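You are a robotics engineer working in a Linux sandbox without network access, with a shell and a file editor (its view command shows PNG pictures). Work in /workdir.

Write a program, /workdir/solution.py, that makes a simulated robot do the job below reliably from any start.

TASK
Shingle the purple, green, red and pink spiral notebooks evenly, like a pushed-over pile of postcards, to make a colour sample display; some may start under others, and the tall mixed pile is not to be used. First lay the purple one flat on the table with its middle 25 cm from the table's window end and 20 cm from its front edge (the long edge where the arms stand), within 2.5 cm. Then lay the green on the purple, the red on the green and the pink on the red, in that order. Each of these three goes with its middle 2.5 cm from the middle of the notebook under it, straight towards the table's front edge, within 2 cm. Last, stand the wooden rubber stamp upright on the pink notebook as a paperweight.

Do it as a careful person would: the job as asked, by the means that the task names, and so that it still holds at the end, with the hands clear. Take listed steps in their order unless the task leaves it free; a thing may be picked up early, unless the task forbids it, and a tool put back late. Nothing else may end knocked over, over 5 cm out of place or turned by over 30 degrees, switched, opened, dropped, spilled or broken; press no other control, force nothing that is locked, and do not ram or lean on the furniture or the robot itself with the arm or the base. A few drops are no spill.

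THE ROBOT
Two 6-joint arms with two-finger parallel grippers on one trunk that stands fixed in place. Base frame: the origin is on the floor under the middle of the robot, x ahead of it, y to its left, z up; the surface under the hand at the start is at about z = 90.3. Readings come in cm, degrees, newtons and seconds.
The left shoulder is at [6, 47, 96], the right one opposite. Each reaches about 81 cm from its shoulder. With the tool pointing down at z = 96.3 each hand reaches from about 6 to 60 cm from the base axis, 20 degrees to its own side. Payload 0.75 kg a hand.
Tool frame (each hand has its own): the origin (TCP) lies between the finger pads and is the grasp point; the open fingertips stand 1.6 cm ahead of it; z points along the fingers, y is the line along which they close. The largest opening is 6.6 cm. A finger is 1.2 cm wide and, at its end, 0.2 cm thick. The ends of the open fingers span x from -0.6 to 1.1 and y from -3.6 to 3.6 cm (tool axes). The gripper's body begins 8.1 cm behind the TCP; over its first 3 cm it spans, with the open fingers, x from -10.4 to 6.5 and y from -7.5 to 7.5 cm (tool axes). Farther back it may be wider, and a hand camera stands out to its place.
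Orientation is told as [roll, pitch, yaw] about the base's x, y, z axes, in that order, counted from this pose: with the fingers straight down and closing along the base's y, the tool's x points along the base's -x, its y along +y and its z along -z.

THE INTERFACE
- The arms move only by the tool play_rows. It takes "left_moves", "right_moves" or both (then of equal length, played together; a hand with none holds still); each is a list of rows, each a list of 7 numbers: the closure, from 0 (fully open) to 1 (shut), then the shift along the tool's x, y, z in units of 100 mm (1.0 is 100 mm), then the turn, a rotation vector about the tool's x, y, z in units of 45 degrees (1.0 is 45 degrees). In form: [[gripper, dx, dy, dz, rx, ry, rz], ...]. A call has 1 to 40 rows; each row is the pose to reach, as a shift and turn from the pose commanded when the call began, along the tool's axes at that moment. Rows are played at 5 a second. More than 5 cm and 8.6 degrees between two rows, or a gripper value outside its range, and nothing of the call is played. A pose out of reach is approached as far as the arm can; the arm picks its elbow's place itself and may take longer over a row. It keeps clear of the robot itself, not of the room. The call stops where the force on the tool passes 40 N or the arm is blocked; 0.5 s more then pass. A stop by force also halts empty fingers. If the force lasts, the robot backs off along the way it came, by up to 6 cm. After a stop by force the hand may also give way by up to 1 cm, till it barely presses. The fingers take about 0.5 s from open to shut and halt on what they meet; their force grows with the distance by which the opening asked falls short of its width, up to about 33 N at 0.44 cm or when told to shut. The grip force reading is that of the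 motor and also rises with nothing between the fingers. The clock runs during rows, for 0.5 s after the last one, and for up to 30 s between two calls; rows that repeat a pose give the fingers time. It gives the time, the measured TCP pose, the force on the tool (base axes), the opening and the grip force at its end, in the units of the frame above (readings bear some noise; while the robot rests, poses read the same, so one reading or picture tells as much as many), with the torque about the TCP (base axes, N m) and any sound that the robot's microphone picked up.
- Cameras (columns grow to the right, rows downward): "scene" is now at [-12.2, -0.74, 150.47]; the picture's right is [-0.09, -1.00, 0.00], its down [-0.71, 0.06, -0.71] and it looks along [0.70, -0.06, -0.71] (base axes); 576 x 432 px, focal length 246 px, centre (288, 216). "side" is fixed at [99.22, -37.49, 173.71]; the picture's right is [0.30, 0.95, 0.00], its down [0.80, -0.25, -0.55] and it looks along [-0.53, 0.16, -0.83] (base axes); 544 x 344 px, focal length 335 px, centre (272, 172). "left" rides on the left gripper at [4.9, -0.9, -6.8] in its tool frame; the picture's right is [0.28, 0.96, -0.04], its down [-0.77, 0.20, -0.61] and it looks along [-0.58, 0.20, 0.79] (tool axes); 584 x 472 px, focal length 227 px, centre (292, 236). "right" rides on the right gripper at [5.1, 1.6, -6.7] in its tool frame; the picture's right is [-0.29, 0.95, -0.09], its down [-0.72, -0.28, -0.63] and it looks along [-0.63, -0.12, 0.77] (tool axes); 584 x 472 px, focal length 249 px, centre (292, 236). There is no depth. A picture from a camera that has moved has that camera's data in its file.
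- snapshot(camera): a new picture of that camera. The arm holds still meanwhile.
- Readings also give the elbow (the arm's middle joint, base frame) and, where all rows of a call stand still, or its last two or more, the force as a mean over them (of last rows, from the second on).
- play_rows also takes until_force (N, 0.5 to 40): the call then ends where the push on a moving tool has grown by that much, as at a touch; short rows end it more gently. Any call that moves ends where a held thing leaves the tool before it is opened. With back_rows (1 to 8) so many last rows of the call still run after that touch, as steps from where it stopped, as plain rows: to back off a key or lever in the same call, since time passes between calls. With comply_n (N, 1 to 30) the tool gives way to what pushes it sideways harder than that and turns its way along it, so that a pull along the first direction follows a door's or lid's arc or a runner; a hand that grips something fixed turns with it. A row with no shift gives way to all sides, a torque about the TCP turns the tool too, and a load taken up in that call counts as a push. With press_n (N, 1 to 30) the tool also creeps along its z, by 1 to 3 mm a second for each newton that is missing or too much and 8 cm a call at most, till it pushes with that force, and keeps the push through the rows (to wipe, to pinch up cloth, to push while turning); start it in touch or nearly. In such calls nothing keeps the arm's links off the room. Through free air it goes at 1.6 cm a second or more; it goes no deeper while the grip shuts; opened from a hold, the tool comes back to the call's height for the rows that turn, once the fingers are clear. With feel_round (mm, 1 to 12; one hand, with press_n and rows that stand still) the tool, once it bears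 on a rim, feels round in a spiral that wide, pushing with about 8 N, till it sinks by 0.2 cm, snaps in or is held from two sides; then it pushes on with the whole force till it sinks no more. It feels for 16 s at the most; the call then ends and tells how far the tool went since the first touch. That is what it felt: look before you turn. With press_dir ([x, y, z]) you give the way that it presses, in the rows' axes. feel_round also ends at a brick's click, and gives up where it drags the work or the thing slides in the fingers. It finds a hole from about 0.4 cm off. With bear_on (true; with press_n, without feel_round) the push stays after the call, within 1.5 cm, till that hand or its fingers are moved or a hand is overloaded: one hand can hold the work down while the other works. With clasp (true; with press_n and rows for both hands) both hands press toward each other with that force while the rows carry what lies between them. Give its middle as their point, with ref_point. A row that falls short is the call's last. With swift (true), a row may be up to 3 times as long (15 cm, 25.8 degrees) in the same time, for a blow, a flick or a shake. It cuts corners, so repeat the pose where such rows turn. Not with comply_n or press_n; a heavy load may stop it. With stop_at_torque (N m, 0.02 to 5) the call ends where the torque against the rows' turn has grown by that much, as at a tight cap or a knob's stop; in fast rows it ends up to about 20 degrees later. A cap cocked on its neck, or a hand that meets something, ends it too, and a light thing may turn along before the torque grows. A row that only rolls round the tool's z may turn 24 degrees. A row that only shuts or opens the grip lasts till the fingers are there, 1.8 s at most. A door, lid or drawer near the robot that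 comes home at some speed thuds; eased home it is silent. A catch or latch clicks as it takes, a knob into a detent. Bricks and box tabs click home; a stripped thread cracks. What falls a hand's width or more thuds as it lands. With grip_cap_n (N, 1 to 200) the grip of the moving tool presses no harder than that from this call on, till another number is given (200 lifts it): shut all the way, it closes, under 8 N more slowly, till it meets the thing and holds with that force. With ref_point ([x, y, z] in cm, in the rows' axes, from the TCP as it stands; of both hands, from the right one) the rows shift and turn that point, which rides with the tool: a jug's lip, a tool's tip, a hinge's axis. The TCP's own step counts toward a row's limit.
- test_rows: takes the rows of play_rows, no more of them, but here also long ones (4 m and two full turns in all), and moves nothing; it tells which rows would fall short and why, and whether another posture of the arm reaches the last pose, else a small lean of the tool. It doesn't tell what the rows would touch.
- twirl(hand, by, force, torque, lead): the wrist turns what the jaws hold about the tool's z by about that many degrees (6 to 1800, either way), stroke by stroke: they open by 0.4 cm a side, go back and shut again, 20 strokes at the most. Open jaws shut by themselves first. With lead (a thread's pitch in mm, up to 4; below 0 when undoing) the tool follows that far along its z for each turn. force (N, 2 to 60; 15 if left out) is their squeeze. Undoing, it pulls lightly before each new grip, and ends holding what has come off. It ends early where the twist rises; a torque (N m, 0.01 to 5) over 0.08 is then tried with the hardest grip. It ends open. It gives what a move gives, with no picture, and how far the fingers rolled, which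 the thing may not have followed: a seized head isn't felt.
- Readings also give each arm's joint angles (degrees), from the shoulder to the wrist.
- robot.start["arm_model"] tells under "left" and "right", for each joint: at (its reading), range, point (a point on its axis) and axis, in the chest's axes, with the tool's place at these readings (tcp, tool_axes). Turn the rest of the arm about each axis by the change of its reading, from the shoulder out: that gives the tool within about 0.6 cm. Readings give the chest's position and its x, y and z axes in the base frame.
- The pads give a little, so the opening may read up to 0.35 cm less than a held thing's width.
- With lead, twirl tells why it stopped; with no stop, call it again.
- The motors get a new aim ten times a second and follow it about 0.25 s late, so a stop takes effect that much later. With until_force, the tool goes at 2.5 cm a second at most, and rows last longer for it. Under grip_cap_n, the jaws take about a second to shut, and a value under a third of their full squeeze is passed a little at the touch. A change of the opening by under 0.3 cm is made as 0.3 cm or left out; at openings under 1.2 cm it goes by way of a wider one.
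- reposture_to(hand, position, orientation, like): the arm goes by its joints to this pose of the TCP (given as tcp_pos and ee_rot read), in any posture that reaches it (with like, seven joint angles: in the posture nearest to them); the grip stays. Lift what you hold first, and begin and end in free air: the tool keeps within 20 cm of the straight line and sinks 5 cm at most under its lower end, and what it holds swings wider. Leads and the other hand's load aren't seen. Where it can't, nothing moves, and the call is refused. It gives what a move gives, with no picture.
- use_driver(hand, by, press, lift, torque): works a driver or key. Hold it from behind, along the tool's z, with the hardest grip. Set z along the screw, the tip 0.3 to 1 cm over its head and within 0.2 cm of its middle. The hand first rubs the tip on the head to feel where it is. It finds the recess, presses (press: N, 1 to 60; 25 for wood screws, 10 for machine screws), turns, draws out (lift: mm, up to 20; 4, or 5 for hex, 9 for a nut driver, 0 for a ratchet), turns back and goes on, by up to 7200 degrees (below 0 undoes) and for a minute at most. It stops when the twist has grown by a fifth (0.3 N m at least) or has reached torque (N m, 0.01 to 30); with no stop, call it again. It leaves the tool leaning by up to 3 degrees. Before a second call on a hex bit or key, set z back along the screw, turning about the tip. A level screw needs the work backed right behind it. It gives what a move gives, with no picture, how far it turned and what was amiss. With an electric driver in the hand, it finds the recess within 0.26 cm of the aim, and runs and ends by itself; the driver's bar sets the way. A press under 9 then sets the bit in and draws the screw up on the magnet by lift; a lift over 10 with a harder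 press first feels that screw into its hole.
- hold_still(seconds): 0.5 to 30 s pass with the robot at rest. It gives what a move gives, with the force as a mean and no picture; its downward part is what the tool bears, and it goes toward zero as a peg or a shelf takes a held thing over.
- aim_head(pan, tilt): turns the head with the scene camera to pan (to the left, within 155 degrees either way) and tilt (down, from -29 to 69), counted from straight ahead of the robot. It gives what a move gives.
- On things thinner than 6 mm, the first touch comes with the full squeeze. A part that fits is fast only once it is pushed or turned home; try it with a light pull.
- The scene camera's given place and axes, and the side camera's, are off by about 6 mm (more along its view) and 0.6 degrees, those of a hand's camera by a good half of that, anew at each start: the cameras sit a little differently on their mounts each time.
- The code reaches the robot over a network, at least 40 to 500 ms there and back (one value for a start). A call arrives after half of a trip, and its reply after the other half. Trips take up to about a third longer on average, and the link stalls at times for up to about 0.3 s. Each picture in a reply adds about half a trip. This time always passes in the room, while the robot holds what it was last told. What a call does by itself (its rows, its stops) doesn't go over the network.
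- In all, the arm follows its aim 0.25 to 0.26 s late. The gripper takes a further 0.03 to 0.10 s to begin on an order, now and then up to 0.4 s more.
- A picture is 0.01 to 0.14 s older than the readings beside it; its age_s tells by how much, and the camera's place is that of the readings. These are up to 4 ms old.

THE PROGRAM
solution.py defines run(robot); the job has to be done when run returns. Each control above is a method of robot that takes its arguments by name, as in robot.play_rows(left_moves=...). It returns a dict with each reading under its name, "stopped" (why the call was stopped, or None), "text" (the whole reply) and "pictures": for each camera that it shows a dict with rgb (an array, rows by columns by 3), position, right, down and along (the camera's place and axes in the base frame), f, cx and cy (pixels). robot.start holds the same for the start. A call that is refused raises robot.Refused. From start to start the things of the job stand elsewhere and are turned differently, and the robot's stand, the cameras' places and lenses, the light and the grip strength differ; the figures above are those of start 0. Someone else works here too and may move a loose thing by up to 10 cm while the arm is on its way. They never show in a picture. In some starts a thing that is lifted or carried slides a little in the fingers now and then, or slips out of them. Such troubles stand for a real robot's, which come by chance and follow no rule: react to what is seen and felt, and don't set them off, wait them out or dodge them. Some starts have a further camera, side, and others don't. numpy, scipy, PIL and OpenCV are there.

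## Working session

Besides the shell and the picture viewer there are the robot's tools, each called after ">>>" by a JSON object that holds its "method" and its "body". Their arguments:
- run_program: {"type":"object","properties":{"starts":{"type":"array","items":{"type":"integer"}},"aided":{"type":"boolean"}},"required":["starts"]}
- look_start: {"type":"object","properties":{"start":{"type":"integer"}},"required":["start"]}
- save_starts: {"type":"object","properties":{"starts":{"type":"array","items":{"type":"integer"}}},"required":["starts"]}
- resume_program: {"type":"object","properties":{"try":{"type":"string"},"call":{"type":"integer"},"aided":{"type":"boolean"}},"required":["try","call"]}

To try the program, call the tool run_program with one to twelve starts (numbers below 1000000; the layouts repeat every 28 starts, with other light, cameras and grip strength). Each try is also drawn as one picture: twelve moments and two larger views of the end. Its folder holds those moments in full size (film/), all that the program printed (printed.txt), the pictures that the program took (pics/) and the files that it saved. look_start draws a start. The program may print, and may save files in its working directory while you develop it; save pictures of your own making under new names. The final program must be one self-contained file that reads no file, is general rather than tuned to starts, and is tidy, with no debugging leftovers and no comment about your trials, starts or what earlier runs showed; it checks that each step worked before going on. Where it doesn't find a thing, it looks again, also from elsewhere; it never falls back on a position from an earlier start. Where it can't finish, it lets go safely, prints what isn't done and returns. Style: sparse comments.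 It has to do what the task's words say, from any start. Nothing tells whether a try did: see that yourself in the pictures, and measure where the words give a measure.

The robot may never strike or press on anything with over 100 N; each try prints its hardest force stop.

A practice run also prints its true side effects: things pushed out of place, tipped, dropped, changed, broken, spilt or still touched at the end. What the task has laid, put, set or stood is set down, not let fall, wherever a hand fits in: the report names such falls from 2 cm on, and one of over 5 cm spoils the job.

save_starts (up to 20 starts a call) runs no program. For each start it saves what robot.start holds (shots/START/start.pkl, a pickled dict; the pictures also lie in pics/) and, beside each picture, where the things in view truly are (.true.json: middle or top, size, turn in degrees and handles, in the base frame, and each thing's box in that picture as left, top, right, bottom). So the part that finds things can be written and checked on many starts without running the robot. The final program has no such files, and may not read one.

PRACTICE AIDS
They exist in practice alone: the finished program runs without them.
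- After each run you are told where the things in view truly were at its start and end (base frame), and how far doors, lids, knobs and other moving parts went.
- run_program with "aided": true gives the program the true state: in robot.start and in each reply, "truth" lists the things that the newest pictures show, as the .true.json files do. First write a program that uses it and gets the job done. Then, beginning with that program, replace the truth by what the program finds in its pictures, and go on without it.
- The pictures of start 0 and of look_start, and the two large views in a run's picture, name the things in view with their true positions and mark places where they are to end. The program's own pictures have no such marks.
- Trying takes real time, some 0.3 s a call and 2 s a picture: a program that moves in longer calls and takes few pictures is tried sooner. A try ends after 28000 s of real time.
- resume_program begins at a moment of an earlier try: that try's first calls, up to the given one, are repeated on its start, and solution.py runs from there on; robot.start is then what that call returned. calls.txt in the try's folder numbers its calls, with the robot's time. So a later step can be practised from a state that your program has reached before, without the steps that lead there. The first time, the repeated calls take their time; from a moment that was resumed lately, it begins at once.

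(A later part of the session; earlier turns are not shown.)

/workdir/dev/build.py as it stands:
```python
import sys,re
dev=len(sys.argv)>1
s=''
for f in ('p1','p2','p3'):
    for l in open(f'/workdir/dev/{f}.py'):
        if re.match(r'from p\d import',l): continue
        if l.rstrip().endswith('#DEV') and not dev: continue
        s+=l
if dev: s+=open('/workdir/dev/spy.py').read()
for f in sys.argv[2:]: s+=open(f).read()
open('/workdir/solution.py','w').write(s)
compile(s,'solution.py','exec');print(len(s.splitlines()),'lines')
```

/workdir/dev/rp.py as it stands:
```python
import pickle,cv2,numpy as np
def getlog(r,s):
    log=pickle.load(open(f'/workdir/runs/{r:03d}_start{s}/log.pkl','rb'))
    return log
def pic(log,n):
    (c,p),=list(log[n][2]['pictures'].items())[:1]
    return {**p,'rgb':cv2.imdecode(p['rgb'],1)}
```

>>> {"method": "run_program", "body": {"starts": [504,505,506,507,508,509,510]}}

```text
start 504: the program ran to its end; ended at 386 s after 266 calls; force stops 0; side effects: none; picture: runs/025_start504/film.png
truly, at the start (base frame, cm): spiral notebook middle [39.7, -28.6, 91.5], turned -91.0 degrees; packing table window end top [55.8, -15.6, 90.3], turned -91.0 degrees; spiral notebook middle [41.2, -28.7, 90.7], turned -91.0 degrees; spiral notebook middle [40.0, -1.6, 91.5], turned -91.0 degrees; spiral notebook middle [41.5, -1.3, 90.7], turned -91.0 degrees; rubber stamp middle [63.3, -20.6, 94.2], turned -87.0 degrees; notebook cover middle [39.7, -28.5, 91.9], turned to -0.0 degrees (shut 0.0, open 185.0); notebook cover middle [40.0, -1.5, 91.9], turned to -0.0 degrees (shut 0.0, open 185.0); notebook cover middle [41.2, -28.5, 91.1], turned to -0.0 degrees (shut 0.0, open 185.0); notebook cover middle [41.5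, -1.5, 91.1], turned to -0.0 degrees (shut 0.0, open 185.0); tape end middle [38.7, -61.9, 100.9], its own corners [[34.3, -60.6, 99.2], [34.3, -63.0, 99.2], [43.0, -63.1, 102.9], [43.0, -60.7, 102.9]], 100% lying open; tape reel middle [44.0, -62.0, 97.7], turned to 0.1 degrees (shut 0.0, open 360.0); tape dispenser middle [42.0, -61.9, 94.9], turned -91.0 degrees; wire nippers middle [61.8, -48.1, 90.8], turned -94.0 degrees; nipper handle middle [60.2, -51.9, 90.8], turned to -0.0 degrees (shut 0.0, open 16.0)
truly, at the end (base frame, cm): spiral notebook middle [48.1, -16.4, 90.7], turned -88.0 degrees; packing table window end top [55.8, -15.6, 90.3], turned -91.0 degrees; spiral notebook middle [46.0, -16.8, 91.5], turned -92.0 degrees; spiral notebook middle [43.6, -17.0, 92.3], turned -88.0 degrees; spiral notebook middle [41.0, -16.8, 93.1], turned -88.0 degrees; rubber stamp middle [42.6, -16.9, 97.4], turned -74.0 degrees; tape end middle [38.7, -61.9, 100.9], its own corners [[34.3, -60.6, 99.2], [34.3, -63.0, 99.2], [43.0, -63.1, 102.9], [43.0, -60.7, 102.9]], 100% lying open; tape reel middle [44.0, -62.0, 97.7], turned to 0.1 degrees (shut 0.0, open 360.0); tape dispenser middle [42.0, -61.9, 94.9], turned -91.0 degrees; notebook cover middle [41.0, -16.9, 93.5], turned to -0.0 degrees (shut 0.0, open 185.0); notebook cover middle [43.6, -16.9, 92.7], turned to -0.0 degrees (shut 0.0, open 185.0); notebook cover middle [46.0, -16.6, 91.9], turned to -0.0 degrees (shut 0.0, open 185.0); wire nippers middle [61.8, -48.1, 90.8], turned -94.0 degrees; notebook cover middle [48.1, -16.3, 91.1], turned to -0.0 degrees (shut 0.0, open 185.0); nipper handle middle [60.2, -51.9, 90.8], turned to -0.0 degrees (shut 0.0, open 16.0)
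truly, parts that move: notebook cover turns from 0 (shut) to 185 (open) degrees: -0 at the start, -0 to -0 on the way, -0 at the end; notebook cover turns from 0 (shut) to 185 (open) degrees: -0 at the start, -0 to -0 on the way, -0 at the end; notebook cover turns from 0 (shut) to 185 (open) degrees: -0 at the start, -0 to -0 on the way, -0 at the end; notebook cover turns from 0 (shut) to 185 (open) degrees: -0 at the start, -0 to -0 on the way, -0 at the end; tape reel turns from 0 (shut) to 360 (open) degrees: 0.1 at the start, 0.1 to 0.1 on the way, 0.1 at the end; nipper handle turns from 0 (shut) to 16 (open) degrees: -0 at the start, -0 to -0 on the way, -0 at the end; notebook cover turns from 0 (shut) to 185 (open) degrees: -0 at the start, -0 to -0 on the way, -0 at the end; notebook cover turns from 0 (shut) to 185 (open) degrees: -0 at the start, -0 to -0 on the way, -0 at the end
Done.

start 505: the program ran to its end; ended at 390 s after 266 calls; force stops 0; side effects: none; picture: runs/025_start505/film.png
truly, at the start (base frame, cm): spiral notebook middle [38.4, -21.7, 91.6], turned -88.0 degrees; packing table window end top [54.0, -8.1, 90.5], turned -88.0 degrees; spiral notebook middle [39.9, -21.7, 90.8], turned -88.0 degrees; spiral notebook middle [37.6, 5.3, 91.6], turned -88.0 degrees; spiral notebook middle [39.1, 5.7, 90.8], turned -88.0 degrees; rubber stamp middle [58.8, -10.6, 94.4], turned -28.0 degrees; notebook cover middle [37.6, 5.4, 92.0], turned to -0.0 degrees (shut 0.0, open 185.0); notebook cover middle [39.1, 5.5, 91.2], turned to -0.0 degrees (shut 0.0, open 185.0); notebook cover middle [38.4, -21.6, 92.0], turned to -0.0 degrees (shut 0.0, open 185.0); notebook cover middle [39.9, -21.5, 91.2], turned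 to -0.0 degrees (shut 0.0, open 185.0); tape end middle [38.6, -55.0, 101.0], its own corners [[34.2, -53.9, 99.3], [34.3, -56.3, 99.3], [43.0, -56.1, 103.0], [42.9, -53.7, 103.0]], 100% lying open; tape reel middle [44.0, -54.9, 97.8], turned to 0.1 degrees (shut 0.0, open 360.0); tape dispenser middle [42.0, -54.9, 95.1], turned -89.0 degrees
truly, at the end (base frame, cm): spiral notebook middle [46.7, -8.7, 90.8], turned -87.0 degrees; packing table window end top [54.0, -8.1, 90.5], turned -88.0 degrees; spiral notebook middle [45.3, -9.1, 91.6], turned -86.0 degrees; spiral notebook middle [42.9, -9.4, 92.4], turned -86.0 degrees; spiral notebook middle [39.9, -9.2, 93.2], turned -87.0 degrees; rubber stamp middle [41.6, -9.7, 97.5], turned -17.0 degrees; tape end middle [38.6, -55.0, 101.0], its own corners [[34.2, -53.9, 99.3], [34.3, -56.3, 99.3], [43.0, -56.1, 103.0], [42.9, -53.7, 103.0]], 100% lying open; tape reel middle [44.0, -54.9, 97.8], turned to 0.1 degrees (shut 0.0, open 360.0); tape dispenser middle [42.0, -54.9, 95.1], turned -89.0 degrees; nipper handle middle [61.8, -42.8, 91.0], turned to -0.0 degrees (shut 0.0, open 16.0); notebook cover middle [39.9, -9.4, 93.6], turned to -0.0 degrees (shut 0.0, open 185.0); notebook cover middle [42.9, -9.3, 92.8], turned to -0.0 degrees (shut 0.0, open 185.0); wire nippers middle [64.9, -40.1, 91.0], turned -119.0 degrees; notebook cover middle [65.1, -57.1, 95.2], turned to -0.0 degrees (shut 0.0, open 185.0); spiral notebook middle [65.1, -57.0, 94.8], turned -82.0 degrees; notebook cover middle [45.3, -9.0, 92.0], turned to -0.0 degrees (shut 0.0, open 185.0)
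truly, parts that move: notebook cover turns from 0 (shut) to 185 (open) degrees: -0 at the start, -0 to -0 on the way, -0 at the end; notebook cover turns from 0 (shut) to 185 (open) degrees: -0 at the start, -0 to -0 on the way, -0 at the end; notebook cover turns from 0 (shut) to 185 (open) degrees: -0 at the start, -0 to -0 on the way, -0 at the end; notebook cover turns from 0 (shut) to 185 (open) degrees: -0 at the start, -0 to -0 on the way, -0 at the end; tape reel turns from 0 (shut) to 360 (open) degrees: 0.1 at the start, 0.1 to 0.1 on the way, 0.1 at the end; nipper handle turns from 0 (shut) to 16 (open) degrees: -0 at the start, -0 to -0 on the way, -0 at the end; notebook cover turns from 0 (shut) to 185 (open) degrees: -0 at the start, -0 to -0 on the way, -0 at the end; notebook cover turns from 0 (shut) to 185 (open) degrees: -0 at the start, -0 to -0 on the way, -0 at the end
Done.

start 506: the program ran to its end; ended at 368 s after 239 calls; force stops 0; side effects: none; picture: runs/025_start506/film.png
truly, at the start (base frame, cm): spiral notebook middle [34.7, -21.6, 91.6], turned -92.0 degrees; packing table window end top [51.1, -9.0, 90.4], turned -92.0 degrees; spiral notebook middle [36.2, -21.7, 90.8], turned -92.0 degrees; spiral notebook middle [35.7, 5.4, 91.6], turned -92.0 degrees; spiral notebook middle [37.2, 5.7, 90.8], turned -92.0 degrees; rubber stamp middle [60.8, -31.5, 94.3], turned -70.0 degrees; notebook cover middle [34.7, -21.4, 92.0], turned to -0.0 degrees (shut 0.0, open 185.0); notebook cover middle [36.2, -21.5, 91.2], turned to -0.0 degrees (shut 0.0, open 185.0); notebook cover middle [35.7, 5.6, 92.0], turned to -0.0 degrees (shut 0.0, open 185.0); notebook cover middle [37.2, 5.5, 91.2], turned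 to -0.0 degrees (shut 0.0, open 185.0); nipper handle middle [53.3, -44.0, 90.9], turned to -0.0 degrees (shut 0.0, open 16.0); wire nippers middle [56.9, -42.0, 90.9], turned -132.0 degrees; tape reel middle [38.1, -55.0, 97.8], turned to 0.1 degrees (shut 0.0, open 360.0); tape dispenser middle [36.1, -54.9, 95.0], turned -92.0 degrees
truly, at the end (base frame, cm): spiral notebook middle [43.1, -8.4, 90.8], turned -93.0 degrees; packing table window end top [51.1, -9.0, 90.4], turned -92.0 degrees; spiral notebook middle [41.7, -8.3, 91.6], turned -92.0 degrees; spiral notebook middle [39.4, -8.3, 92.4], turned -91.0 degrees; spiral notebook middle [37.1, -7.9, 93.2], turned -91.0 degrees; rubber stamp middle [38.0, -8.4, 97.5], turned -36.0 degrees; tape end middle [32.7, -54.8, 101.0], its own corners [[28.4, -53.4, 99.3], [28.3, -55.8, 99.3], [37.0, -56.2, 103.0], [37.1, -53.8, 103.0]], 100% lying open; tape reel middle [38.1, -55.0, 97.8], turned to 0.1 degrees (shut 0.0, open 360.0); tape dispenser middle [36.1, -54.9, 95.0], turned -92.0 degrees; nipper handle middle [53.3, -44.0, 90.9], turned to -0.0 degrees (shut 0.0, open 16.0); wire nippers middle [56.9, -42.0, 90.9], turned -132.0 degrees; notebook cover middle [59.0, -58.7, 95.2], turned to -0.0 degrees (shut 0.0, open 185.0); spiral notebook middle [59.0, -58.5, 94.8], turned -86.0 degrees; notebook cover middle [58.8, -59.2, 94.4], turned to -0.0 degrees (shut 0.0, open 185.0); spiral notebook middle [58.8, -59.3, 94.0], turned -85.0 degrees; notebook cover middle [58.8, -59.0, 93.6], turned to -0.0 degrees (shut 0.0, open 185.0)
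truly, parts that move: notebook cover turns from 0 (shut) to 185 (open) degrees: -0 at the start, -0 to -0 on the way, -0 at the end; notebook cover turns from 0 (shut) to 185 (open) degrees: -0 at the start, -0 to -0 on the way, -0 at the end; notebook cover turns from 0 (shut) to 185 (open) degrees: -0 at the start, -0 to -0 on the way, -0 at the end; notebook cover turns from 0 (shut) to 185 (open) degrees: -0 at the start, -0 to -0 on the way, -0 at the end; nipper handle turns from 0 (shut) to 16 (open) degrees: -0 at the start, -0 to -0 on the way, -0 at the end; tape reel turns from 0 (shut) to 360 (open) degrees: 0.1 at the start, 0.1 to 0.1 on the way, 0.1 at the end; notebook cover turns from 0 (shut) to 185 (open) degrees: -0 at the start, -0 to -0 on the way, -0 at the end; notebook cover turns from 0 (shut) to 185 (open) degrees: -0 at the start, -0 to -0 on the way, -0 at the end
Done.

start 507: the program ran to its end; ended at 399 s after 241 calls; force stops 0; side effects: none; picture: runs/025_start507/film.png
truly, at the start (base frame, cm): spiral notebook middle [35.1, -28.2, 90.9], turned -92.0 degrees; packing table window end top [51.6, -15.7, 89.7], turned -92.0 degrees; spiral notebook middle [36.6, -28.2, 90.1], turned -92.0 degrees; spiral notebook middle [36.2, -1.2, 90.9], turned -92.0 degrees; spiral notebook middle [37.7, -0.9, 90.1], turned -92.0 degrees; rubber stamp middle [56.4, -21.2, 93.6], turned -64.0 degrees; notebook cover middle [35.1, -28.0, 91.3], turned to -0.0 degrees (shut 0.0, open 185.0); notebook cover middle [36.6, -28.1, 90.5], turned to -0.0 degrees (shut 0.0, open 185.0); tape reel middle [38.5, -61.6, 97.1], turned to 0.1 degrees (shut 0.0, open 360.0); wire nippers middle [55.7, -52.2, 90.2], turned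 -110.0 degrees; tape dispenser middle [36.5, -61.5, 94.3], turned -93.0 degrees; nipper handle middle [53.1, -55.4, 90.2], turned to -0.0 degrees (shut 0.0, open 16.0); notebook cover middle [59.4, -65.3, 94.4], turned to -0.0 degrees (shut 0.0, open 185.0); spiral notebook middle [59.3, -65.2, 94.0], turned -86.0 degrees; spiral notebook middle [59.1, -65.5, 92.4], turned -87.0 degrees; spiral notebook middle [59.2, -66.0, 93.2], turned -86.0 degrees
truly, at the end (base frame, cm): spiral notebook middle [43.8, -15.9, 90.1], turned -88.0 degrees; packing table window end top [51.6, -15.7, 89.7], turned -92.0 degrees; spiral notebook middle [41.5, -16.3, 90.9], turned -89.0 degrees; spiral notebook middle [39.1, -16.2, 91.7], turned -90.0 degrees; spiral notebook middle [36.7, -15.8, 92.4], turned -90.0 degrees; rubber stamp middle [38.4, -16.1, 96.8], turned -47.0 degrees; tape end middle [33.1, -61.4, 100.3], its own corners [[28.8, -60.0, 98.6], [28.7, -62.4, 98.6], [37.3, -62.8, 102.3], [37.4, -60.4, 102.3]], 100% lying open; tape reel middle [38.5, -61.6, 97.1], turned to 0.1 degrees (shut 0.0, open 360.0); tape dispenser middle [36.5, -61.5, 94.3], turned -93.0 degrees; nipper handle middle [53.1, -55.4, 90.2], turned to -0.0 degrees (shut 0.0, open 16.0); notebook cover middle [36.7, -16.0, 92.8], turned to -0.0 degrees (shut 0.0, open 185.0); wire nippers middle [55.7, -52.2, 90.2], turned -110.0 degrees; notebook cover middle [39.1, -16.0, 92.1], turned to -0.0 degrees (shut 0.0, open 185.0); notebook cover middle [41.5, -16.1, 91.3], turned to -0.0 degrees (shut 0.0, open 185.0); notebook cover middle [43.8, -15.7, 90.5], turned to -0.0 degrees (shut 0.0, open 185.0); notebook cover middle [59.4, -65.3, 94.4], turned to -0.0 degrees (shut 0.0, open 185.0)
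truly, parts that move: notebook cover turns from 0 (shut) to 185 (open) degrees: -0 at the start, -0 to -0 on the way, -0 at the end; notebook cover turns from 0 (shut) to 185 (open) degrees: -0 at the start, -0 to -0 on the way, -0 at the end; tape reel turns from 0 (shut) to 360 (open) degrees: 0.1 at the start, 0.1 to 0.1 on the way, 0.1 at the end; nipper handle turns from 0 (shut) to 16 (open) degrees: -0 at the start, -0 to -0 on the way, -0 at the end; notebook cover turns from 0 (shut) to 185 (open) degrees: -0 at the start, -0 to -0 on the way, -0 at the end; notebook cover turns from 0 (shut) to 185 (open) degrees: -0 at the start, -0 to -0 on the way, -0 at the end; notebook cover turns from 0 (shut) to 185 (open) degrees: -0 at the start, -0 to -0 on the way, -0 at the end; notebook cover turns from 0 (shut) to 185 (open) degrees: -0 at the start, -0 to -0 on the way, -0 at the end
Done.

start 508: the program ran to its end; ended at 421 s after 260 calls; force stops 0; side effects: none; picture: runs/025_start508/film.png
truly, at the start (base frame, cm): spiral notebook middle [41.2, -25.7, 92.0], turned -94.0 degrees; packing table window end top [58.2, -13.8, 90.9], turned -94.0 degrees; spiral notebook middle [42.7, -25.8, 91.2], turned -94.0 degrees; spiral notebook middle [43.2, 1.2, 92.0], turned -94.0 degrees; spiral notebook middle [44.8, 1.4, 91.2], turned -94.0 degrees; rubber stamp middle [67.7, -21.7, 94.8], turned -32.0 degrees; notebook cover middle [41.2, -25.6, 92.4], turned to -0.0 degrees (shut 0.0, open 185.0); notebook cover middle [42.7, -25.7, 91.6], turned to -0.0 degrees (shut 0.0, open 185.0); notebook cover middle [43.3, 1.4, 92.4], turned to -0.0 degrees (shut 0.0, open 185.0); notebook cover middle [44.8, 1.2, 91.6], turned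 to -0.0 degrees (shut 0.0, open 185.0); tape reel middle [43.4, -59.3, 98.2], turned to 0.1 degrees (shut 0.0, open 360.0); tape dispenser middle [41.4, -59.1, 95.5], turned -95.0 degrees; wire nippers middle [62.3, -52.5, 91.4], turned -77.0 degrees
truly, at the end (base frame, cm): spiral notebook middle [49.9, -13.1, 91.2], turned -91.0 degrees; packing table window end top [58.2, -13.8, 90.9], turned -94.0 degrees; spiral notebook middle [48.0, -13.0, 92.0], turned -94.0 degrees; spiral notebook middle [45.8, -13.3, 92.8], turned -92.0 degrees; spiral notebook middle [43.4, -13.1, 93.6], turned -91.0 degrees; rubber stamp middle [44.9, -13.9, 98.0], turned -15.0 degrees; tape reel middle [43.4, -59.3, 98.2], turned to 0.1 degrees (shut 0.0, open 360.0); tape dispenser middle [41.4, -59.1, 95.5], turned -95.0 degrees; notebook cover middle [43.4, -13.3, 94.0], turned to -0.0 degrees (shut 0.0, open 185.0); notebook cover middle [45.8, -13.1, 93.2], turned to -0.0 degrees (shut 0.0, open 185.0); wire nippers middle [62.3, -52.5, 91.4], turned -77.0 degrees; notebook cover middle [48.0, -12.9, 92.4], turned to -0.0 degrees (shut 0.0, open 185.0); nipper handle middle [61.9, -56.7, 91.4], turned to -0.0 degrees (shut 0.0, open 16.0); notebook cover middle [49.9, -12.9, 91.6], turned to -0.0 degrees (shut 0.0, open 185.0)
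truly, parts that move: notebook cover turns from 0 (shut) to 185 (open) degrees: -0 at the start, -0 to -0 on the way, -0 at the end; notebook cover turns from 0 (shut) to 185 (open) degrees: -0 at the start, -0 to -0 on the way, -0 at the end; notebook cover turns from 0 (shut) to 185 (open) degrees: -0 at the start, -0 to -0 on the way, -0 at the end; notebook cover turns from 0 (shut) to 185 (open) degrees: -0 at the start, -0 to -0 on the way, -0 at the end; tape reel turns from 0 (shut) to 360 (open) degrees: 0.1 at the start, 0.1 to 0.1 on the way, 0.1 at the end; nipper handle turns from 0 (shut) to 16 (open) degrees: -0 at the start, -0 to -0 on the way, -0 at the end; notebook cover turns from 0 (shut) to 185 (open) degrees: -0 at the start, -0 to -0 on the way, -0 at the end; notebook cover turns from 0 (shut) to 185 (open) degrees: -0 at the start, -0 to -0 on the way, -0 at the end
Done.

start 509: the program ran to its end; ended at 405 s after 236 calls; force stops 0; side effects: none; picture: runs/025_start509/film.png
truly, at the start (base frame, cm): spiral notebook middle [38.6, -22.4, 91.6], turned -87.0 degrees; packing table window end top [53.9, -8.4, 90.5], turned -87.0 degrees; spiral notebook middle [40.1, -22.3, 90.8], turned -87.0 degrees; spiral notebook middle [37.1, 4.6, 91.6], turned -87.0 degrees; spiral notebook middle [38.6, 5.0, 90.8], turned -87.0 degrees; rubber stamp middle [59.1, -26.4, 94.4], turned 80.0 degrees; notebook cover middle [37.1, 4.7, 92.0], turned to -0.0 degrees (shut 0.0, open 185.0); notebook cover middle [38.6, 4.8, 91.2], turned to -0.0 degrees (shut 0.0, open 185.0); notebook cover middle [38.6, -22.2, 92.0], turned to -0.0 degrees (shut 0.0, open 185.0); notebook cover middle [40.1, -22.1, 91.2], turned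 to -0.0 degrees (shut 0.0, open 185.0); tape end middle [39.8, -55.6, 101.1], its own corners [[35.3, -54.7, 99.4], [35.5, -57.1, 99.4], [44.1, -56.6, 103.0], [44.0, -54.2, 103.0]], 100% lying open; tape reel middle [45.1, -55.4, 97.9], turned to 0.1 degrees (shut 0.0, open 360.0); tape dispenser middle [43.1, -55.5, 95.1], turned -87.0 degrees; nipper handle middle [58.8, -42.0, 91.0], turned to -0.0 degrees (shut 0.0, open 16.0); wire nippers middle [61.7, -39.0, 91.0], turned -116.0 degrees; ink pad middle [70.1, -4.2, 91.3], turned -38.0 degrees
truly, at the end (base frame, cm): spiral notebook middle [46.0, -9.1, 90.8], turned -85.0 degrees; packing table window end top [53.9, -8.4, 90.5], turned -87.0 degrees; spiral notebook middle [43.6, -9.2, 91.6], turned -84.0 degrees; spiral notebook middle [41.0, -9.7, 92.4], turned -84.0 degrees; spiral notebook middle [38.3, -9.5, 93.2], turned -85.0 degrees; rubber stamp middle [40.5, -10.1, 97.6], turned 106.0 degrees; tape reel middle [45.1, -55.4, 97.9], turned to 0.1 degrees (shut 0.0, open 360.0); tape dispenser middle [43.1, -55.5, 95.1], turned -87.0 degrees; nipper handle middle [58.8, -42.0, 91.0], turned to -0.0 degrees (shut 0.0, open 16.0); notebook cover middle [38.3, -9.7, 93.6], turned to -0.0 degrees (shut 0.0, open 185.0); notebook cover middle [41.0, -9.5, 92.8], turned to -0.0 degrees (shut 0.0, open 185.0); wire nippers middle [61.7, -39.0, 91.0], turned -116.0 degrees; notebook cover middle [43.6, -9.0, 92.0], turned to -0.0 degrees (shut 0.0, open 185.0); notebook cover middle [45.9, -8.9, 91.2], turned to -0.0 degrees (shut 0.0, open 185.0); notebook cover middle [66.3, -57.1, 95.2], turned to -0.0 degrees (shut 0.0, open 185.0); spiral notebook middle [66.3, -56.9, 94.8], turned -81.0 degrees
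truly, parts that move: notebook cover turns from 0 (shut) to 185 (open) degrees: -0 at the start, -0 to -0 on the way, -0 at the end; notebook cover turns from 0 (shut) to 185 (open) degrees: -0 at the start, -0 to -0 on the way, -0 at the end; notebook cover turns from 0 (shut) to 185 (open) degrees: -0 at the start, -0 to -0 on the way, -0 at the end; notebook cover turns from 0 (shut) to 185 (open) degrees: -0 at the start, -0 to -0 on the way, -0 at the end; tape reel turns from 0 (shut) to 360 (open) degrees: 0.1 at the start, 0.1 to 0.1 on the way, 0.1 at the end; nipper handle turns from 0 (shut) to 16 (open) degrees: -0 at the start, -0 to -0 on the way, -0 at the end; notebook cover turns from 0 (shut) to 185 (open) degrees: -0 at the start, -0 to -0 on the way, -0 at the end; notebook cover turns from 0 (shut) to 185 (open) degrees: -0 at the start, -0 to -0 on the way, -0 at the end
Done.

start 510: the program ran to its end; ended at 383 s after 266 calls; force stops 0; side effects: none; picture: runs/025_start510/film.png
truly, at the start (base frame, cm): spiral notebook middle [36.8, -25.8, 90.6], turned -92.0 degrees; packing table window end top [53.3, -13.2, 89.5], turned -92.0 degrees; spiral notebook middle [38.3, -25.8, 89.8], turned -92.0 degrees; spiral notebook middle [37.8, 1.2, 90.6], turned -92.0 degrees; spiral notebook middle [39.3, 1.5, 89.8], turned -92.0 degrees; rubber stamp middle [64.4, -22.6, 93.4], turned 103.0 degrees; notebook cover middle [37.8, 1.4, 91.0], turned to -0.0 degrees (shut 0.0, open 185.0); notebook cover middle [39.3, 1.3, 90.2], turned to -0.0 degrees (shut 0.0, open 185.0); notebook cover middle [36.8, -25.6, 91.0], turned to -0.0 degrees (shut 0.0, open 185.0); notebook cover middle [38.3, -25.6, 90.2], turned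 to -0.0 degrees (shut 0.0, open 185.0); tape end middle [34.9, -59.0, 100.1], its own corners [[30.5, -57.6, 98.4], [30.4, -60.0, 98.4], [39.1, -60.3, 102.0], [39.2, -57.9, 102.0]], 100% lying open; tape reel middle [40.2, -59.2, 96.9], turned to 0.1 degrees (shut 0.0, open 360.0); tape dispenser middle [38.2, -59.1, 94.1], turned -92.0 degrees; wire nippers middle [59.0, -46.2, 90.0], turned -87.0 degrees; nipper handle middle [57.8, -50.2, 90.0], turned to -0.0 degrees (shut 0.0, open 16.0); notebook cover middle [61.1, -62.9, 94.2], turned to -0.0 degrees (shut 0.0, open 185.0)
truly, at the end (base frame, cm): spiral notebook middle [45.2, -13.3, 89.8], turned -89.0 degrees; packing table window end top [53.3, -13.2, 89.5], turned -92.0 degrees; spiral notebook middle [43.2, -13.6, 90.6], turned -96.0 degrees; spiral notebook middle [41.0, -13.6, 91.4], turned -90.0 degrees; spiral notebook middle [38.8, -13.4, 92.2], turned -90.0 degrees; rubber stamp middle [40.0, -13.9, 96.6], turned 124.0 degrees; tape end middle [34.9, -59.0, 100.1], its own corners [[30.5, -57.6, 98.4], [30.4, -60.0, 98.4], [39.1, -60.3, 102.0], [39.2, -57.9, 102.0]], 100% lying open; tape reel middle [40.2, -59.2, 96.9], turned to 0.1 degrees (shut 0.0, open 360.0); tape dispenser middle [38.2, -59.1, 94.1], turned -92.0 degrees; notebook cover middle [38.8, -13.5, 92.6], turned to -0.0 degrees (shut 0.0, open 185.0); wire nippers middle [59.0, -46.2, 90.0], turned -87.0 degrees; nipper handle middle [57.8, -50.2, 90.0], turned to -0.0 degrees (shut 0.0, open 16.0); notebook cover middle [41.0, -13.5, 91.8], turned to -0.0 degrees (shut 0.0, open 185.0); notebook cover middle [43.3, -13.4, 91.0], turned to -0.0 degrees (shut 0.0, open 185.0); notebook cover middle [45.2, -13.2, 90.2], turned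 to -0.0 degrees (shut 0.0, open 185.0); notebook cover middle [61.1, -62.9, 94.2], turned to -0.0 degrees (shut 0.0, open 185.0)
truly, parts that move: notebook cover turns from 0 (shut) to 185 (open) degrees: -0 at the start, -0 to -0 on the way, -0 at the end; notebook cover turns from 0 (shut) to 185 (open) degrees: -0 at the start, -0 to -0 on the way, -0 at the end; notebook cover turns from 0 (shut) to 185 (open) degrees: -0 at the start, -0 to -0 on the way, -0 at the end; notebook cover turns from 0 (shut) to 185 (open) degrees: -0 at the start, -0 to -0 on the way, -0 at the end; tape reel turns from 0 (shut) to 360 (open) degrees: 0.1 at the start, 0.1 to 0.1 on the way, 0.1 at the end; nipper handle turns from 0 (shut) to 16 (open) degrees: -0 at the start, -0 to -0 on the way, -0 at the end; notebook cover turns from 0 (shut) to 185 (open) degrees: -0 at the start, -0 to -0 on the way, -0 at the end; notebook cover turns from 0 (shut) to 185 (open) degrees: -0 at the start, -0 to -0 on the way, -0 at the end
Done.
```

View /workdir/runs/025_start505/film.png

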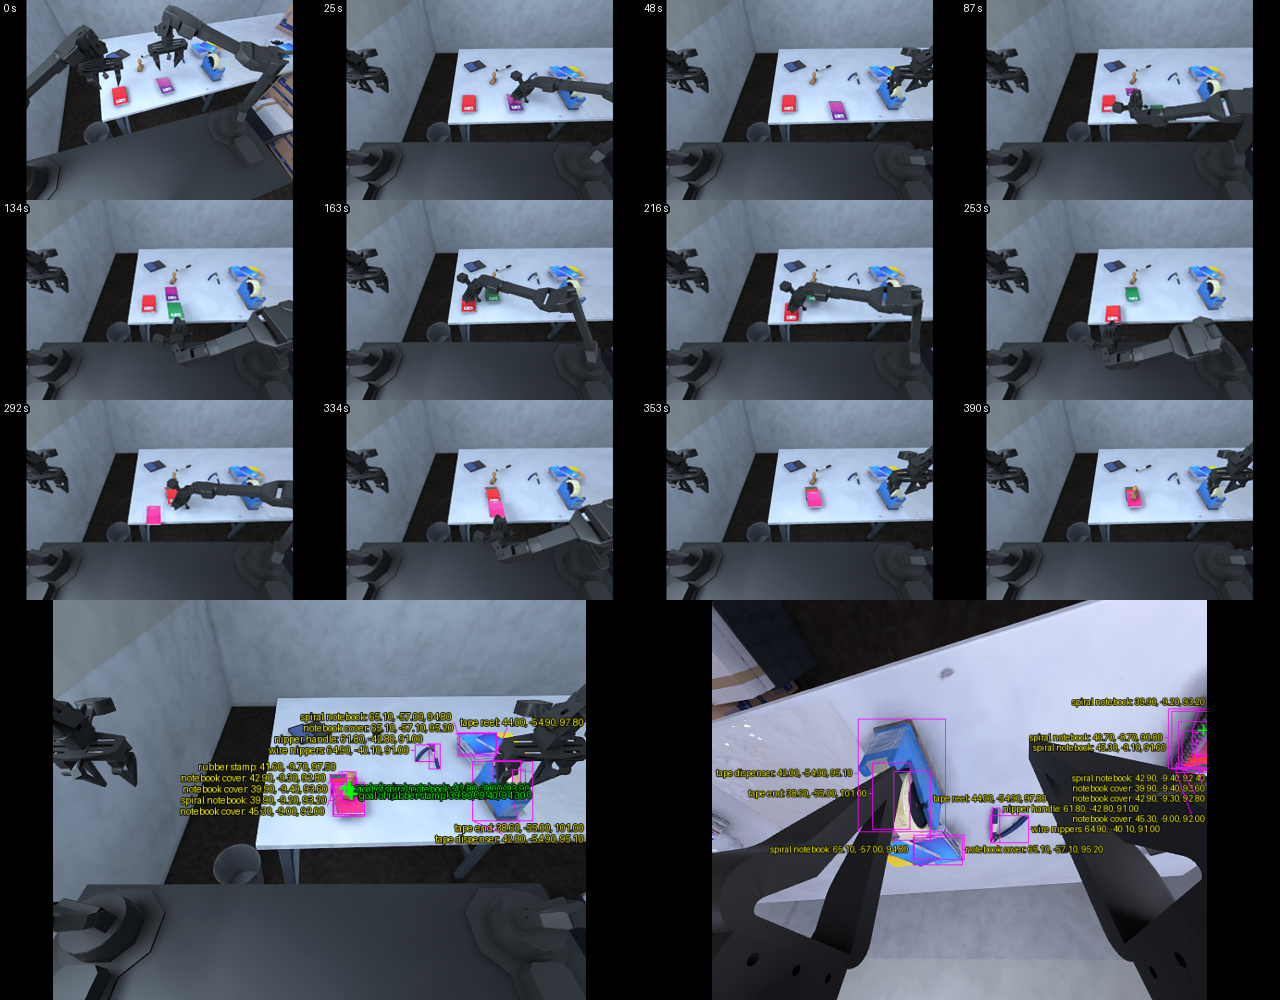

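```bash
cd /workdir/dev; cat ls.py; python3 ls.py 23; python3 fin.py 23; ls ../runs | cut -c1-3 | uniq -c | tr '\n' ' '; ls ../runs/025_start505 ../runs/025_start505/pics | head -30 | tr '\n' ' '
```

```text
import re,sys,glob,numpy as np
np.set_printoptions(precision=2,suppress=True,linewidth=220)
A=[]
for d in sorted(sum([glob.glob(f'/workdir/runs/{int(r):03d}_*') for r in sys.argv[1:]],[])):
    out=[];res=None;ev=[]
    for l in open(d+'/notes.txt'):
        m=re.match(r'\d+ \d+s resid (\w+) \[(.*?)\] (\S+)',l)
        if m: res=(m[1][0],np.array(m[2].split(),float),float(m[3]))
        m=re.match(r'\d+ \d+s held (LOST )?(\w+)',l)
        if m: col=m[2]; res=('?',np.full(3,np.nan),np.nan)
        m=re.match(r'\d+ \d+s miss (\w+) \[(.*?)\] (\S+)',l)
        if m and res and m[1]==col:
            e=-np.array(m[2].split(),float);out.append('%s(%.1f %.1f %.0f)>(%.1f %.1f %.0f)'%(res[0],*res[1][:2],res[2],*e[:2],float(m[3])));A.append([res[0]=='l',*res[1][:2],res[2],*e[:2],float(m[3])]);res=None
        if re.search('TROUBLE|NUDGED|TWIST|STOPPED|SOUND|(track|held) LOST',l): ev.append(' '.join(l.split()[:1]+l.split()[2:9]))
    print(d.split('/')[-1],*out,*ev)
A=np.array(A,float);print(np.nanmean(A,0),np.nanstd(A,0));A=A[~np.isnan(A).any(1)];print([round(np.corrcoef(A[:,i],A[:,i+3])[0,1],2) for i in (1,2,3)])
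023_start201 r(0.3 0.1 1)>(-0.5 -0.2 3) r(0.2 0.0 1)>(-0.0 -0.3 3) r(0.1 0.2 1)>(-0.6 -0.1 4) r(-0.0 -0.1 1)>(-0.4 0.0 4) 188 NUDGED right tip [ 8.12 -25.65 0.56] 244 NUDGED right tip [ 5.85 -25.75 0.61]
023_start202 r(0.6 0.1 -0)>(-0.3 -0.1 2) r(0.3 -0.0 1)>(0.0 -0.3 2) r(0.3 0.1 0)>(-0.2 -0.1 1) r(0.5 -0.1 1)>(-0.1 -0.2 2)
023_start203 l(0.1 -0.1 -2)>(-0.5 -0.2 -2) l(0.1 -0.1 0)>(-0.1 -0.0 2) l(0.4 0.1 -0)>(-0.0 0.1 -1) l(0.6 -0.0 -1)>(0.1 -0.0 -2)
023_start204 r(0.3 0.3 2)>(0.1 -0.0 1) r(0.3 0.3 1)>(0.3 0.0 -0) r(0.0 -0.3 1)>(-0.6 -0.1 1) r(0.2 -0.3 0)>(-0.1 -0.1 1) 154 NUDGED right tip [ 9.12 -25.04 0.71]
023_start205 r(0.3 -0.1 1)>(0.0 -0.3 4) r(0.0 0.2 1)>(-0.6 -0.3 4) r(-0.0 0.1 -1)>(-0.4 -0.2 3) r(-0.1 0.1 -0)>(0.0 -0.0 2) 112 NUDGED right tip [ 11.27 -25.67 0.56] 206 NUDGED right tip [ 8.86 -25.88 0.53]
023_start206 r(0.3 -0.0 -0)>(-0.5 -0.1 2) r(0.4 0.0 -1)>(-0.1 -0.1 0) r(-0.0 -0.1 -0)>(-0.5 -0.2 1) r(0.7 -0.2 -1)>(0.1 -0.2 1) 184 NUDGED right tip [ 8.26 -25.44 0.63]
[ 0.17  0.25  0.01  0.14 -0.2  -0.13  1.66] [0.37 0.22 0.15 0.79 0.27 0.11 1.67]
[np.float64(0.55), np.float64(0.16), np.float64(0.55)]
23 201 (-0.3 -0.4 y3 t0) (0.1 -0.3 y3 t0) (-0.0 -0.3 y3 t0) (0.2 0.3 y5 t0) stamp [ 1.8 -0.6  4.4] 0
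23 202 (-0.2 -0.3 y1 t0) (0.1 -0.3 y2 t0) (-0.3 -0.1 y1 t0) (-0.0 0.1 y2 t0) stamp [ 2.6 -0.1  4.4] 0
23 203 (-0.4 -0.5 y-2 t0) (0.0 -0.0 y2 t0) (-0.0 0.2 y-1 t0) (-0.0 0.4 y-1 t0) stamp [ 2.5 -0.4  4.3] 0
23 204 (-0.2 0.2 y0 t0) (0.5 0.0 y0 t0) (0.3 -0.2 y0 t0) (-0.3 0.2 y0 t0) stamp [ 2.  -0.3  4.4] 0
23 205 (0.2 -0.7 y3 t0) (0.5 -0.3 y2 t0) (0.1 -0.2 y4 t0) (-0.1 0.3 y2 t0) stamp [ 1.9 -0.7  4.4] 0
23 206 (-0.3 -0.3 y2 t0) (0.1 -0.1 y1 t0) (0.2 -0.4 y1 t0) (0.1 0.1 y2 t0) stamp [1.6 0.  4.3] 0
[0.01, -0.1, 1.55] [0.24, 0.28, 1.56]
      1 004       1 005       1 006       1 007       4 008       6 009       2 010       2 011       4 012       6 013       6 014       5 015       4 016       4 017       1 018       1 019       1 020       3 021       3 022       6 023       7 025 ../runs/025_start505: calls.txt film film.png pics printed.txt solution.py  ../runs/025_start505/pics: 000_left.json 000_left.png 000_right.json 000_right.png 000_scene.json 000_scene.png 000_side.json 000_side.png 005_scene.json 005_scene.png 006_scene.json 006_scene.png 008_right.json 008_right.png 011_scene.json 011_scene.png 013_right.json 013_right.png 014_scene.json 014_scene.png 017_right.json 
```

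```bash
cd /workdir/dev; cp ../solution.py final_25.py; python3 build.py dev
```

```text
1260 lines
```

>>> {"method": "run_program", "body": {"starts": [505,506,511,512], "aided": true}}

```text
start 505: the program ran to its end; ended at 367 s after 243 calls; force stops 0; side effects: none; picture: runs/026_start505/film.png
truly, at the start (base frame, cm): spiral notebook middle [38.4, -21.7, 91.6], turned -88.0 degrees; packing table window end top [54.0, -8.1, 90.5], turned -88.0 degrees; spiral notebook middle [39.9, -21.7, 90.8], turned -88.0 degrees; spiral notebook middle [37.6, 5.3, 91.6], turned -88.0 degrees; spiral notebook middle [39.1, 5.7, 90.8], turned -88.0 degrees; rubber stamp middle [58.8, -10.6, 94.4], turned -28.0 degrees; notebook cover middle [37.6, 5.4, 92.0], turned to -0.0 degrees (shut 0.0, open 185.0); notebook cover middle [39.1, 5.5, 91.2], turned to -0.0 degrees (shut 0.0, open 185.0); notebook cover middle [38.4, -21.6, 92.0], turned to -0.0 degrees (shut 0.0, open 185.0); notebook cover middle [39.9, -21.5, 91.2], turned to -0.0 degrees (shut 0.0, open 185.0); tape end middle [38.6, -55.0, 101.0], its own corners [[34.2, -53.9, 99.3], [34.3, -56.3, 99.3], [43.0, -56.1, 103.0], [42.9, -53.7, 103.0]], 100% lying open; tape reel middle [44.0, -54.9, 97.8], turned to 0.1 degrees (shut 0.0, open 360.0); tape dispenser middle [42.0, -54.9, 95.1], turned -89.0 degrees
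truly, at the end (base frame, cm): spiral notebook middle [46.6, -8.9, 90.8], turned -87.0 degrees; packing table window end top [54.0, -8.1, 90.5], turned -88.0 degrees; spiral notebook middle [44.9, -9.6, 91.6], turned -86.0 degrees; spiral notebook middle [42.4, -9.9, 92.4], turned -86.0 degrees; spiral notebook middle [40.0, -9.7, 93.2], turned -85.0 degrees; rubber stamp middle [41.3, -9.8, 97.5], turned -16.0 degrees; tape end middle [38.6, -55.0, 101.0], its own corners [[34.2, -53.9, 99.3], [34.3, -56.3, 99.3], [43.0, -56.1, 103.0], [42.9, -53.7, 103.0]], 100% lying open; tape reel middle [44.0, -54.9, 97.8], turned to 0.1 degrees (shut 0.0, open 360.0); tape dispenser middle [42.0, -54.9, 95.1], turned -89.0 degrees; nipper handle middle [61.8, -42.8, 91.0], turned to -0.0 degrees (shut 0.0, open 16.0); notebook cover middle [40.0, -9.8, 93.6], turned to -0.0 degrees (shut 0.0, open 185.0); notebook cover middle [42.4, -9.8, 92.8], turned to -0.0 degrees (shut 0.0, open 185.0); wire nippers middle [64.9, -40.1, 91.0], turned -119.0 degrees; notebook cover middle [44.9, -9.4, 92.0], turned to -0.0 degrees (shut 0.0, open 185.0); notebook cover middle [65.1, -57.1, 95.2], turned to -0.0 degrees (shut 0.0, open 185.0); spiral notebook middle [65.1, -57.0, 94.8], turned -82.0 degrees
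truly, parts that move: notebook cover turns from 0 (shut) to 185 (open) degrees: -0 at the start, -0 to -0 on the way, -0 at the end; notebook cover turns from 0 (shut) to 185 (open) degrees: -0 at the start, -0 to -0 on the way, -0 at the end; notebook cover turns from 0 (shut) to 185 (open) degrees: -0 at the start, -0 to -0 on the way, -0 at the end; notebook cover turns from 0 (shut) to 185 (open) degrees: -0 at the start, -0 to -0 on the way, -0 at the end; tape reel turns from 0 (shut) to 360 (open) degrees: 0.1 at the start, 0.1 to 0.1 on the way, 0.1 at the end; nipper handle turns from 0 (shut) to 16 (open) degrees: -0 at the start, -0 to -0 on the way, -0 at the end; notebook cover turns from 0 (shut) to 185 (open) degrees: -0 at the start, -0 to -0 on the way, -0 at the end; notebook cover turns from 0 (shut) to 185 (open) degrees: -0 at the start, -0 to -0 on the way, -0 at the end
Done.

start 506: the program ran to its end; ended at 389 s after 253 calls; force stops 0; side effects: none; picture: runs/026_start506/film.png
truly, at the start (base frame, cm): spiral notebook middle [34.7, -21.6, 91.6], turned -92.0 degrees; packing table window end top [51.1, -9.0, 90.4], turned -92.0 degrees; spiral notebook middle [36.2, -21.7, 90.8], turned -92.0 degrees; spiral notebook middle [35.7, 5.4, 91.6], turned -92.0 degrees; spiral notebook middle [37.2, 5.7, 90.8], turned -92.0 degrees; rubber stamp middle [60.8, -31.5, 94.3], turned -70.0 degrees; notebook cover middle [34.7, -21.4, 92.0], turned to -0.0 degrees (shut 0.0, open 185.0); notebook cover middle [36.2, -21.5, 91.2], turned to -0.0 degrees (shut 0.0, open 185.0); notebook cover middle [35.7, 5.6, 92.0], turned to -0.0 degrees (shut 0.0, open 185.0); notebook cover middle [37.2, 5.5, 91.2], turned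 to -0.0 degrees (shut 0.0, open 185.0); nipper handle middle [53.3, -44.0, 90.9], turned to -0.0 degrees (shut 0.0, open 16.0); wire nippers middle [56.9, -42.0, 90.9], turned -132.0 degrees; tape reel middle [38.1, -55.0, 97.8], turned to 0.1 degrees (shut 0.0, open 360.0); tape dispenser middle [36.1, -54.9, 95.0], turned -92.0 degrees
truly, at the end (base frame, cm): spiral notebook middle [43.3, -8.5, 90.8], turned -92.0 degrees; packing table window end top [51.1, -9.0, 90.4], turned -92.0 degrees; spiral notebook middle [41.7, -8.3, 91.6], turned -91.0 degrees; spiral notebook middle [39.3, -8.3, 92.4], turned -93.0 degrees; spiral notebook middle [36.7, -7.8, 93.2], turned -91.0 degrees; rubber stamp middle [38.3, -8.6, 97.5], turned -36.0 degrees; tape end middle [32.7, -54.8, 101.0], its own corners [[28.4, -53.4, 99.3], [28.3, -55.8, 99.3], [37.0, -56.2, 103.0], [37.1, -53.8, 103.0]], 100% lying open; tape reel middle [38.1, -55.0, 97.8], turned to 0.1 degrees (shut 0.0, open 360.0); tape dispenser middle [36.1, -54.9, 95.0], turned -92.0 degrees; nipper handle middle [53.3, -44.0, 90.9], turned to -0.0 degrees (shut 0.0, open 16.0); wire nippers middle [56.9, -42.0, 90.9], turned -132.0 degrees; notebook cover middle [59.0, -58.7, 95.2], turned to -0.0 degrees (shut 0.0, open 185.0); spiral notebook middle [59.0, -58.5, 94.8], turned -86.0 degrees; notebook cover middle [58.8, -59.2, 94.4], turned to -0.0 degrees (shut 0.0, open 185.0); spiral notebook middle [58.8, -59.3, 94.0], turned -85.0 degrees; notebook cover middle [58.8, -59.0, 93.6], turned to -0.0 degrees (shut 0.0, open 185.0)
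truly, parts that move: notebook cover turns from 0 (shut) to 185 (open) degrees: -0 at the start, -0 to -0 on the way, -0 at the end; notebook cover turns from 0 (shut) to 185 (open) degrees: -0 at the start, -0 to -0 on the way, -0 at the end; notebook cover turns from 0 (shut) to 185 (open) degrees: -0 at the start, -0 to -0 on the way, -0 at the end; notebook cover turns from 0 (shut) to 185 (open) degrees: -0 at the start, -0 to -0 on the way, -0 at the end; nipper handle turns from 0 (shut) to 16 (open) degrees: -0 at the start, -0 to -0 on the way, -0 at the end; tape reel turns from 0 (shut) to 360 (open) degrees: 0.1 at the start, 0.1 to 0.1 on the way, 0.1 at the end; notebook cover turns from 0 (shut) to 185 (open) degrees: -0 at the start, -0 to -0 on the way, -0 at the end; notebook cover turns from 0 (shut) to 185 (open) degrees: -0 at the start, -0 to -0 on the way, -0 at the end
Done.

start 511: the program ran to its end; ended at 379 s after 239 calls; force stops 0; side effects: none; picture: runs/026_start511/film.png
truly, at the start (base frame, cm): spiral notebook middle [42.8, -3.0, 91.3], turned -91.0 degrees; packing table window end top [59.1, 9.9, 90.2], turned -91.0 degrees; spiral notebook middle [44.3, -3.0, 90.5], turned -91.0 degrees; spiral notebook middle [43.3, 24.0, 91.3], turned -91.0 degrees; spiral notebook middle [44.8, 24.3, 90.5], turned -91.0 degrees; rubber stamp middle [60.4, -10.6, 94.1], turned -59.0 degrees; notebook cover middle [43.3, 24.2, 91.7], turned to -0.0 degrees (shut 0.0, open 185.0); notebook cover middle [44.8, 24.2, 90.9], turned to -0.0 degrees (shut 0.0, open 185.0); notebook cover middle [42.8, -2.8, 91.7], turned to -0.0 degrees (shut 0.0, open 185.0); notebook cover middle [44.3, -2.8, 90.9], turned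 to -0.0 degrees (shut 0.0, open 185.0); tape reel middle [46.9, -36.3, 97.5], turned to 0.1 degrees (shut 0.0, open 360.0); tape dispenser middle [45.0, -36.3, 94.8], turned -91.0 degrees; ink pad middle [73.7, 16.9, 91.0], turned -119.0 degrees
truly, at the end (base frame, cm): spiral notebook middle [51.1, 9.8, 90.5], turned -93.0 degrees; packing table window end top [59.1, 9.9, 90.2], turned -91.0 degrees; spiral notebook middle [48.7, 9.7, 91.3], turned -93.0 degrees; spiral notebook middle [46.1, 10.0, 92.1], turned -93.0 degrees; spiral notebook middle [44.0, 10.5, 92.9], turned -95.0 degrees; rubber stamp middle [46.3, 10.1, 97.2], turned -39.0 degrees; tape end middle [41.6, -36.2, 100.7], its own corners [[37.2, -34.9, 99.0], [37.2, -37.3, 99.0], [45.9, -37.5, 102.7], [45.9, -35.1, 102.7]], 100% lying open; tape reel middle [46.9, -36.3, 97.5], turned to 0.1 degrees (shut 0.0, open 360.0); tape dispenser middle [45.0, -36.3, 94.8], turned -91.0 degrees; wrapping film sheet middle [43.3, -60.1, 90.2], its own corners [[31.6, -42.7, 90.2], [29.5, -76.0, 90.2], [55.0, -77.6, 90.2], [57.1, -44.2, 90.2]], 100% lying open; wrapping film sheet middle [43.4, -60.2, 90.2], its own corners [[31.5, -42.9, 90.2], [29.7, -76.2, 90.2], [55.3, -77.6, 90.2], [57.1, -44.3, 90.2]], 100% lying open; wrapping film sheet middle [43.5, -60.5, 90.2], its own corners [[31.5, -43.2, 90.2], [29.9, -76.5, 90.2], [55.5, -77.8, 90.2], [57.1, -44.4, 90.2]], 100% lying open; notebook cover middle [66.0, -46.1, 95.7], turned to -0.0 degrees (shut 0.0, open 185.0); notebook cover middle [44.0, 10.3, 93.3], turned to -0.0 degrees (shut 0.0, open 185.0); spiral notebook middle [66.1, -46.2, 95.3], turned -63.0 degrees; notebook cover middle [46.1, 10.2, 92.5], turned to -0.0 degrees (shut 0.0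, open 185.0)
truly, parts that move: notebook cover turns from 0 (shut) to 185 (open) degrees: -0 at the start, -0 to -0 on the way, -0 at the end; notebook cover turns from 0 (shut) to 185 (open) degrees: -0 at the start, -0 to -0 on the way, -0 at the end; notebook cover turns from 0 (shut) to 185 (open) degrees: -0 at the start, -0 to -0 on the way, -0 at the end; notebook cover turns from 0 (shut) to 185 (open) degrees: -0 at the start, -0 to -0 on the way, -0 at the end; tape reel turns from 0 (shut) to 360 (open) degrees: 0.1 at the start, 0.1 to 0.1 on the way, 0.1 at the end; notebook cover turns from 0 (shut) to 185 (open) degrees: -0 at the start, -0 to -0 on the way, -0 at the end; notebook cover turns from 0 (shut) to 185 (open) degrees: -0 at the start, -0 to -0 on the way, -0 at the end; nipper handle turns from 0 (shut) to 16 (open) degrees: -0 at the start, -0 to -0 on the way, -0 at the end
Done.

start 512: the program ran to its end; ended at 323 s after 234 calls; force stops 0; side effects: none; picture: runs/026_start512/film.png
truly, at the start (base frame, cm): spiral notebook middle [35.2, -28.0, 91.8], turned -91.0 degrees; packing table window end top [51.5, -15.3, 90.7], turned -91.0 degrees; spiral notebook middle [36.7, -28.1, 91.0], turned -91.0 degrees; spiral notebook middle [35.9, -1.0, 91.8], turned -91.0 degrees; spiral notebook middle [37.4, -0.7, 91.0], turned -91.0 degrees; rubber stamp middle [57.5, -16.7, 94.6], turned -81.0 degrees; notebook cover middle [35.2, -27.9, 92.2], turned to -0.0 degrees (shut 0.0, open 185.0); notebook cover middle [36.7, -27.9, 91.4], turned to -0.0 degrees (shut 0.0, open 185.0); notebook cover middle [35.9, -0.9, 92.2], turned to -0.0 degrees (shut 0.0, open 185.0); notebook cover middle [37.4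, -0.9, 91.4], turned to -0.0 degrees (shut 0.0, open 185.0); tape reel middle [39.0, -61.4, 98.0], turned to 0.1 degrees (shut 0.0, open 360.0); tape dispenser middle [37.0, -61.4, 95.3], turned -92.0 degrees; marker pen middle [65.0, -26.9, 91.6], turned -82.0 degrees; wire nippers middle [64.0, -53.2, 91.2], turned -110.0 degrees; nipper handle middle [61.3, -56.4, 91.2], turned to -0.0 degrees (shut 0.0, open 16.0); ink pad middle [67.3, -10.1, 91.5], turned -128.0 degrees
truly, at the end (base frame, cm): spiral notebook middle [43.4, -15.2, 91.0], turned -90.0 degrees; packing table window end top [51.5, -15.3, 90.7], turned -91.0 degrees; spiral notebook middle [40.9, -15.2, 91.8], turned -91.0 degrees; spiral notebook middle [38.3, -15.1, 92.6], turned -90.0 degrees; spiral notebook middle [35.9, -14.7, 93.4], turned -92.0 degrees; rubber stamp middle [37.9, -15.6, 97.8], turned -68.0 degrees; tape end middle [33.7, -61.2, 101.3], its own corners [[29.3, -59.9, 99.6], [29.3, -62.3, 99.6], [37.9, -62.6, 103.2], [38.0, -60.2, 103.2]], 100% lying open; tape reel middle [39.0, -61.4, 98.0], turned to 0.1 degrees (shut 0.0, open 360.0); tape dispenser middle [37.0, -61.4, 95.3], turned -92.0 degrees; notebook cover middle [35.9, -14.9, 93.8], turned to -0.0 degrees (shut 0.0, open 185.0); notebook cover middle [38.3, -14.9, 93.0], turned to -0.0 degrees (shut 0.0, open 185.0); notebook cover middle [40.9, -15.0, 92.2], turned to -0.0 degrees (shut 0.0, open 185.0); notebook cover middle [43.4, -15.1, 91.4], turned to -0.0 degrees (shut 0.0, open 185.0); nipper handle middle [61.3, -56.4, 91.2], turned to -0.0 degrees (shut 0.0, open 16.0); wire nippers middle [64.0, -53.2, 91.2], turned -110.0 degrees; notebook cover middle [60.0, -64.8, 95.4], turned to -0.0 degrees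 (shut 0.0, open 185.0)
truly, parts that move: notebook cover turns from 0 (shut) to 185 (open) degrees: -0 at the start, -0 to -0 on the way, -0 at the end; notebook cover turns from 0 (shut) to 185 (open) degrees: -0 at the start, -0 to -0 on the way, -0 at the end; notebook cover turns from 0 (shut) to 185 (open) degrees: -0 at the start, -0 to -0 on the way, -0 at the end; notebook cover turns from 0 (shut) to 185 (open) degrees: -0 at the start, -0 to -0 on the way, -0 at the end; tape reel turns from 0 (shut) to 360 (open) degrees: 0.1 at the start, 0.1 to 0.1 on the way, 0.1 at the end; nipper handle turns from 0 (shut) to 16 (open) degrees: -0 at the start, -0 to -0 on the way, -0 at the end; notebook cover turns from 0 (shut) to 185 (open) degrees: -0 at the start, -0 to -0 on the way, -0 at the end; notebook cover turns from 0 (shut) to 185 (open) degrees: -0 at the start, -0 to -0 on the way, -0 at the end
Done.
```

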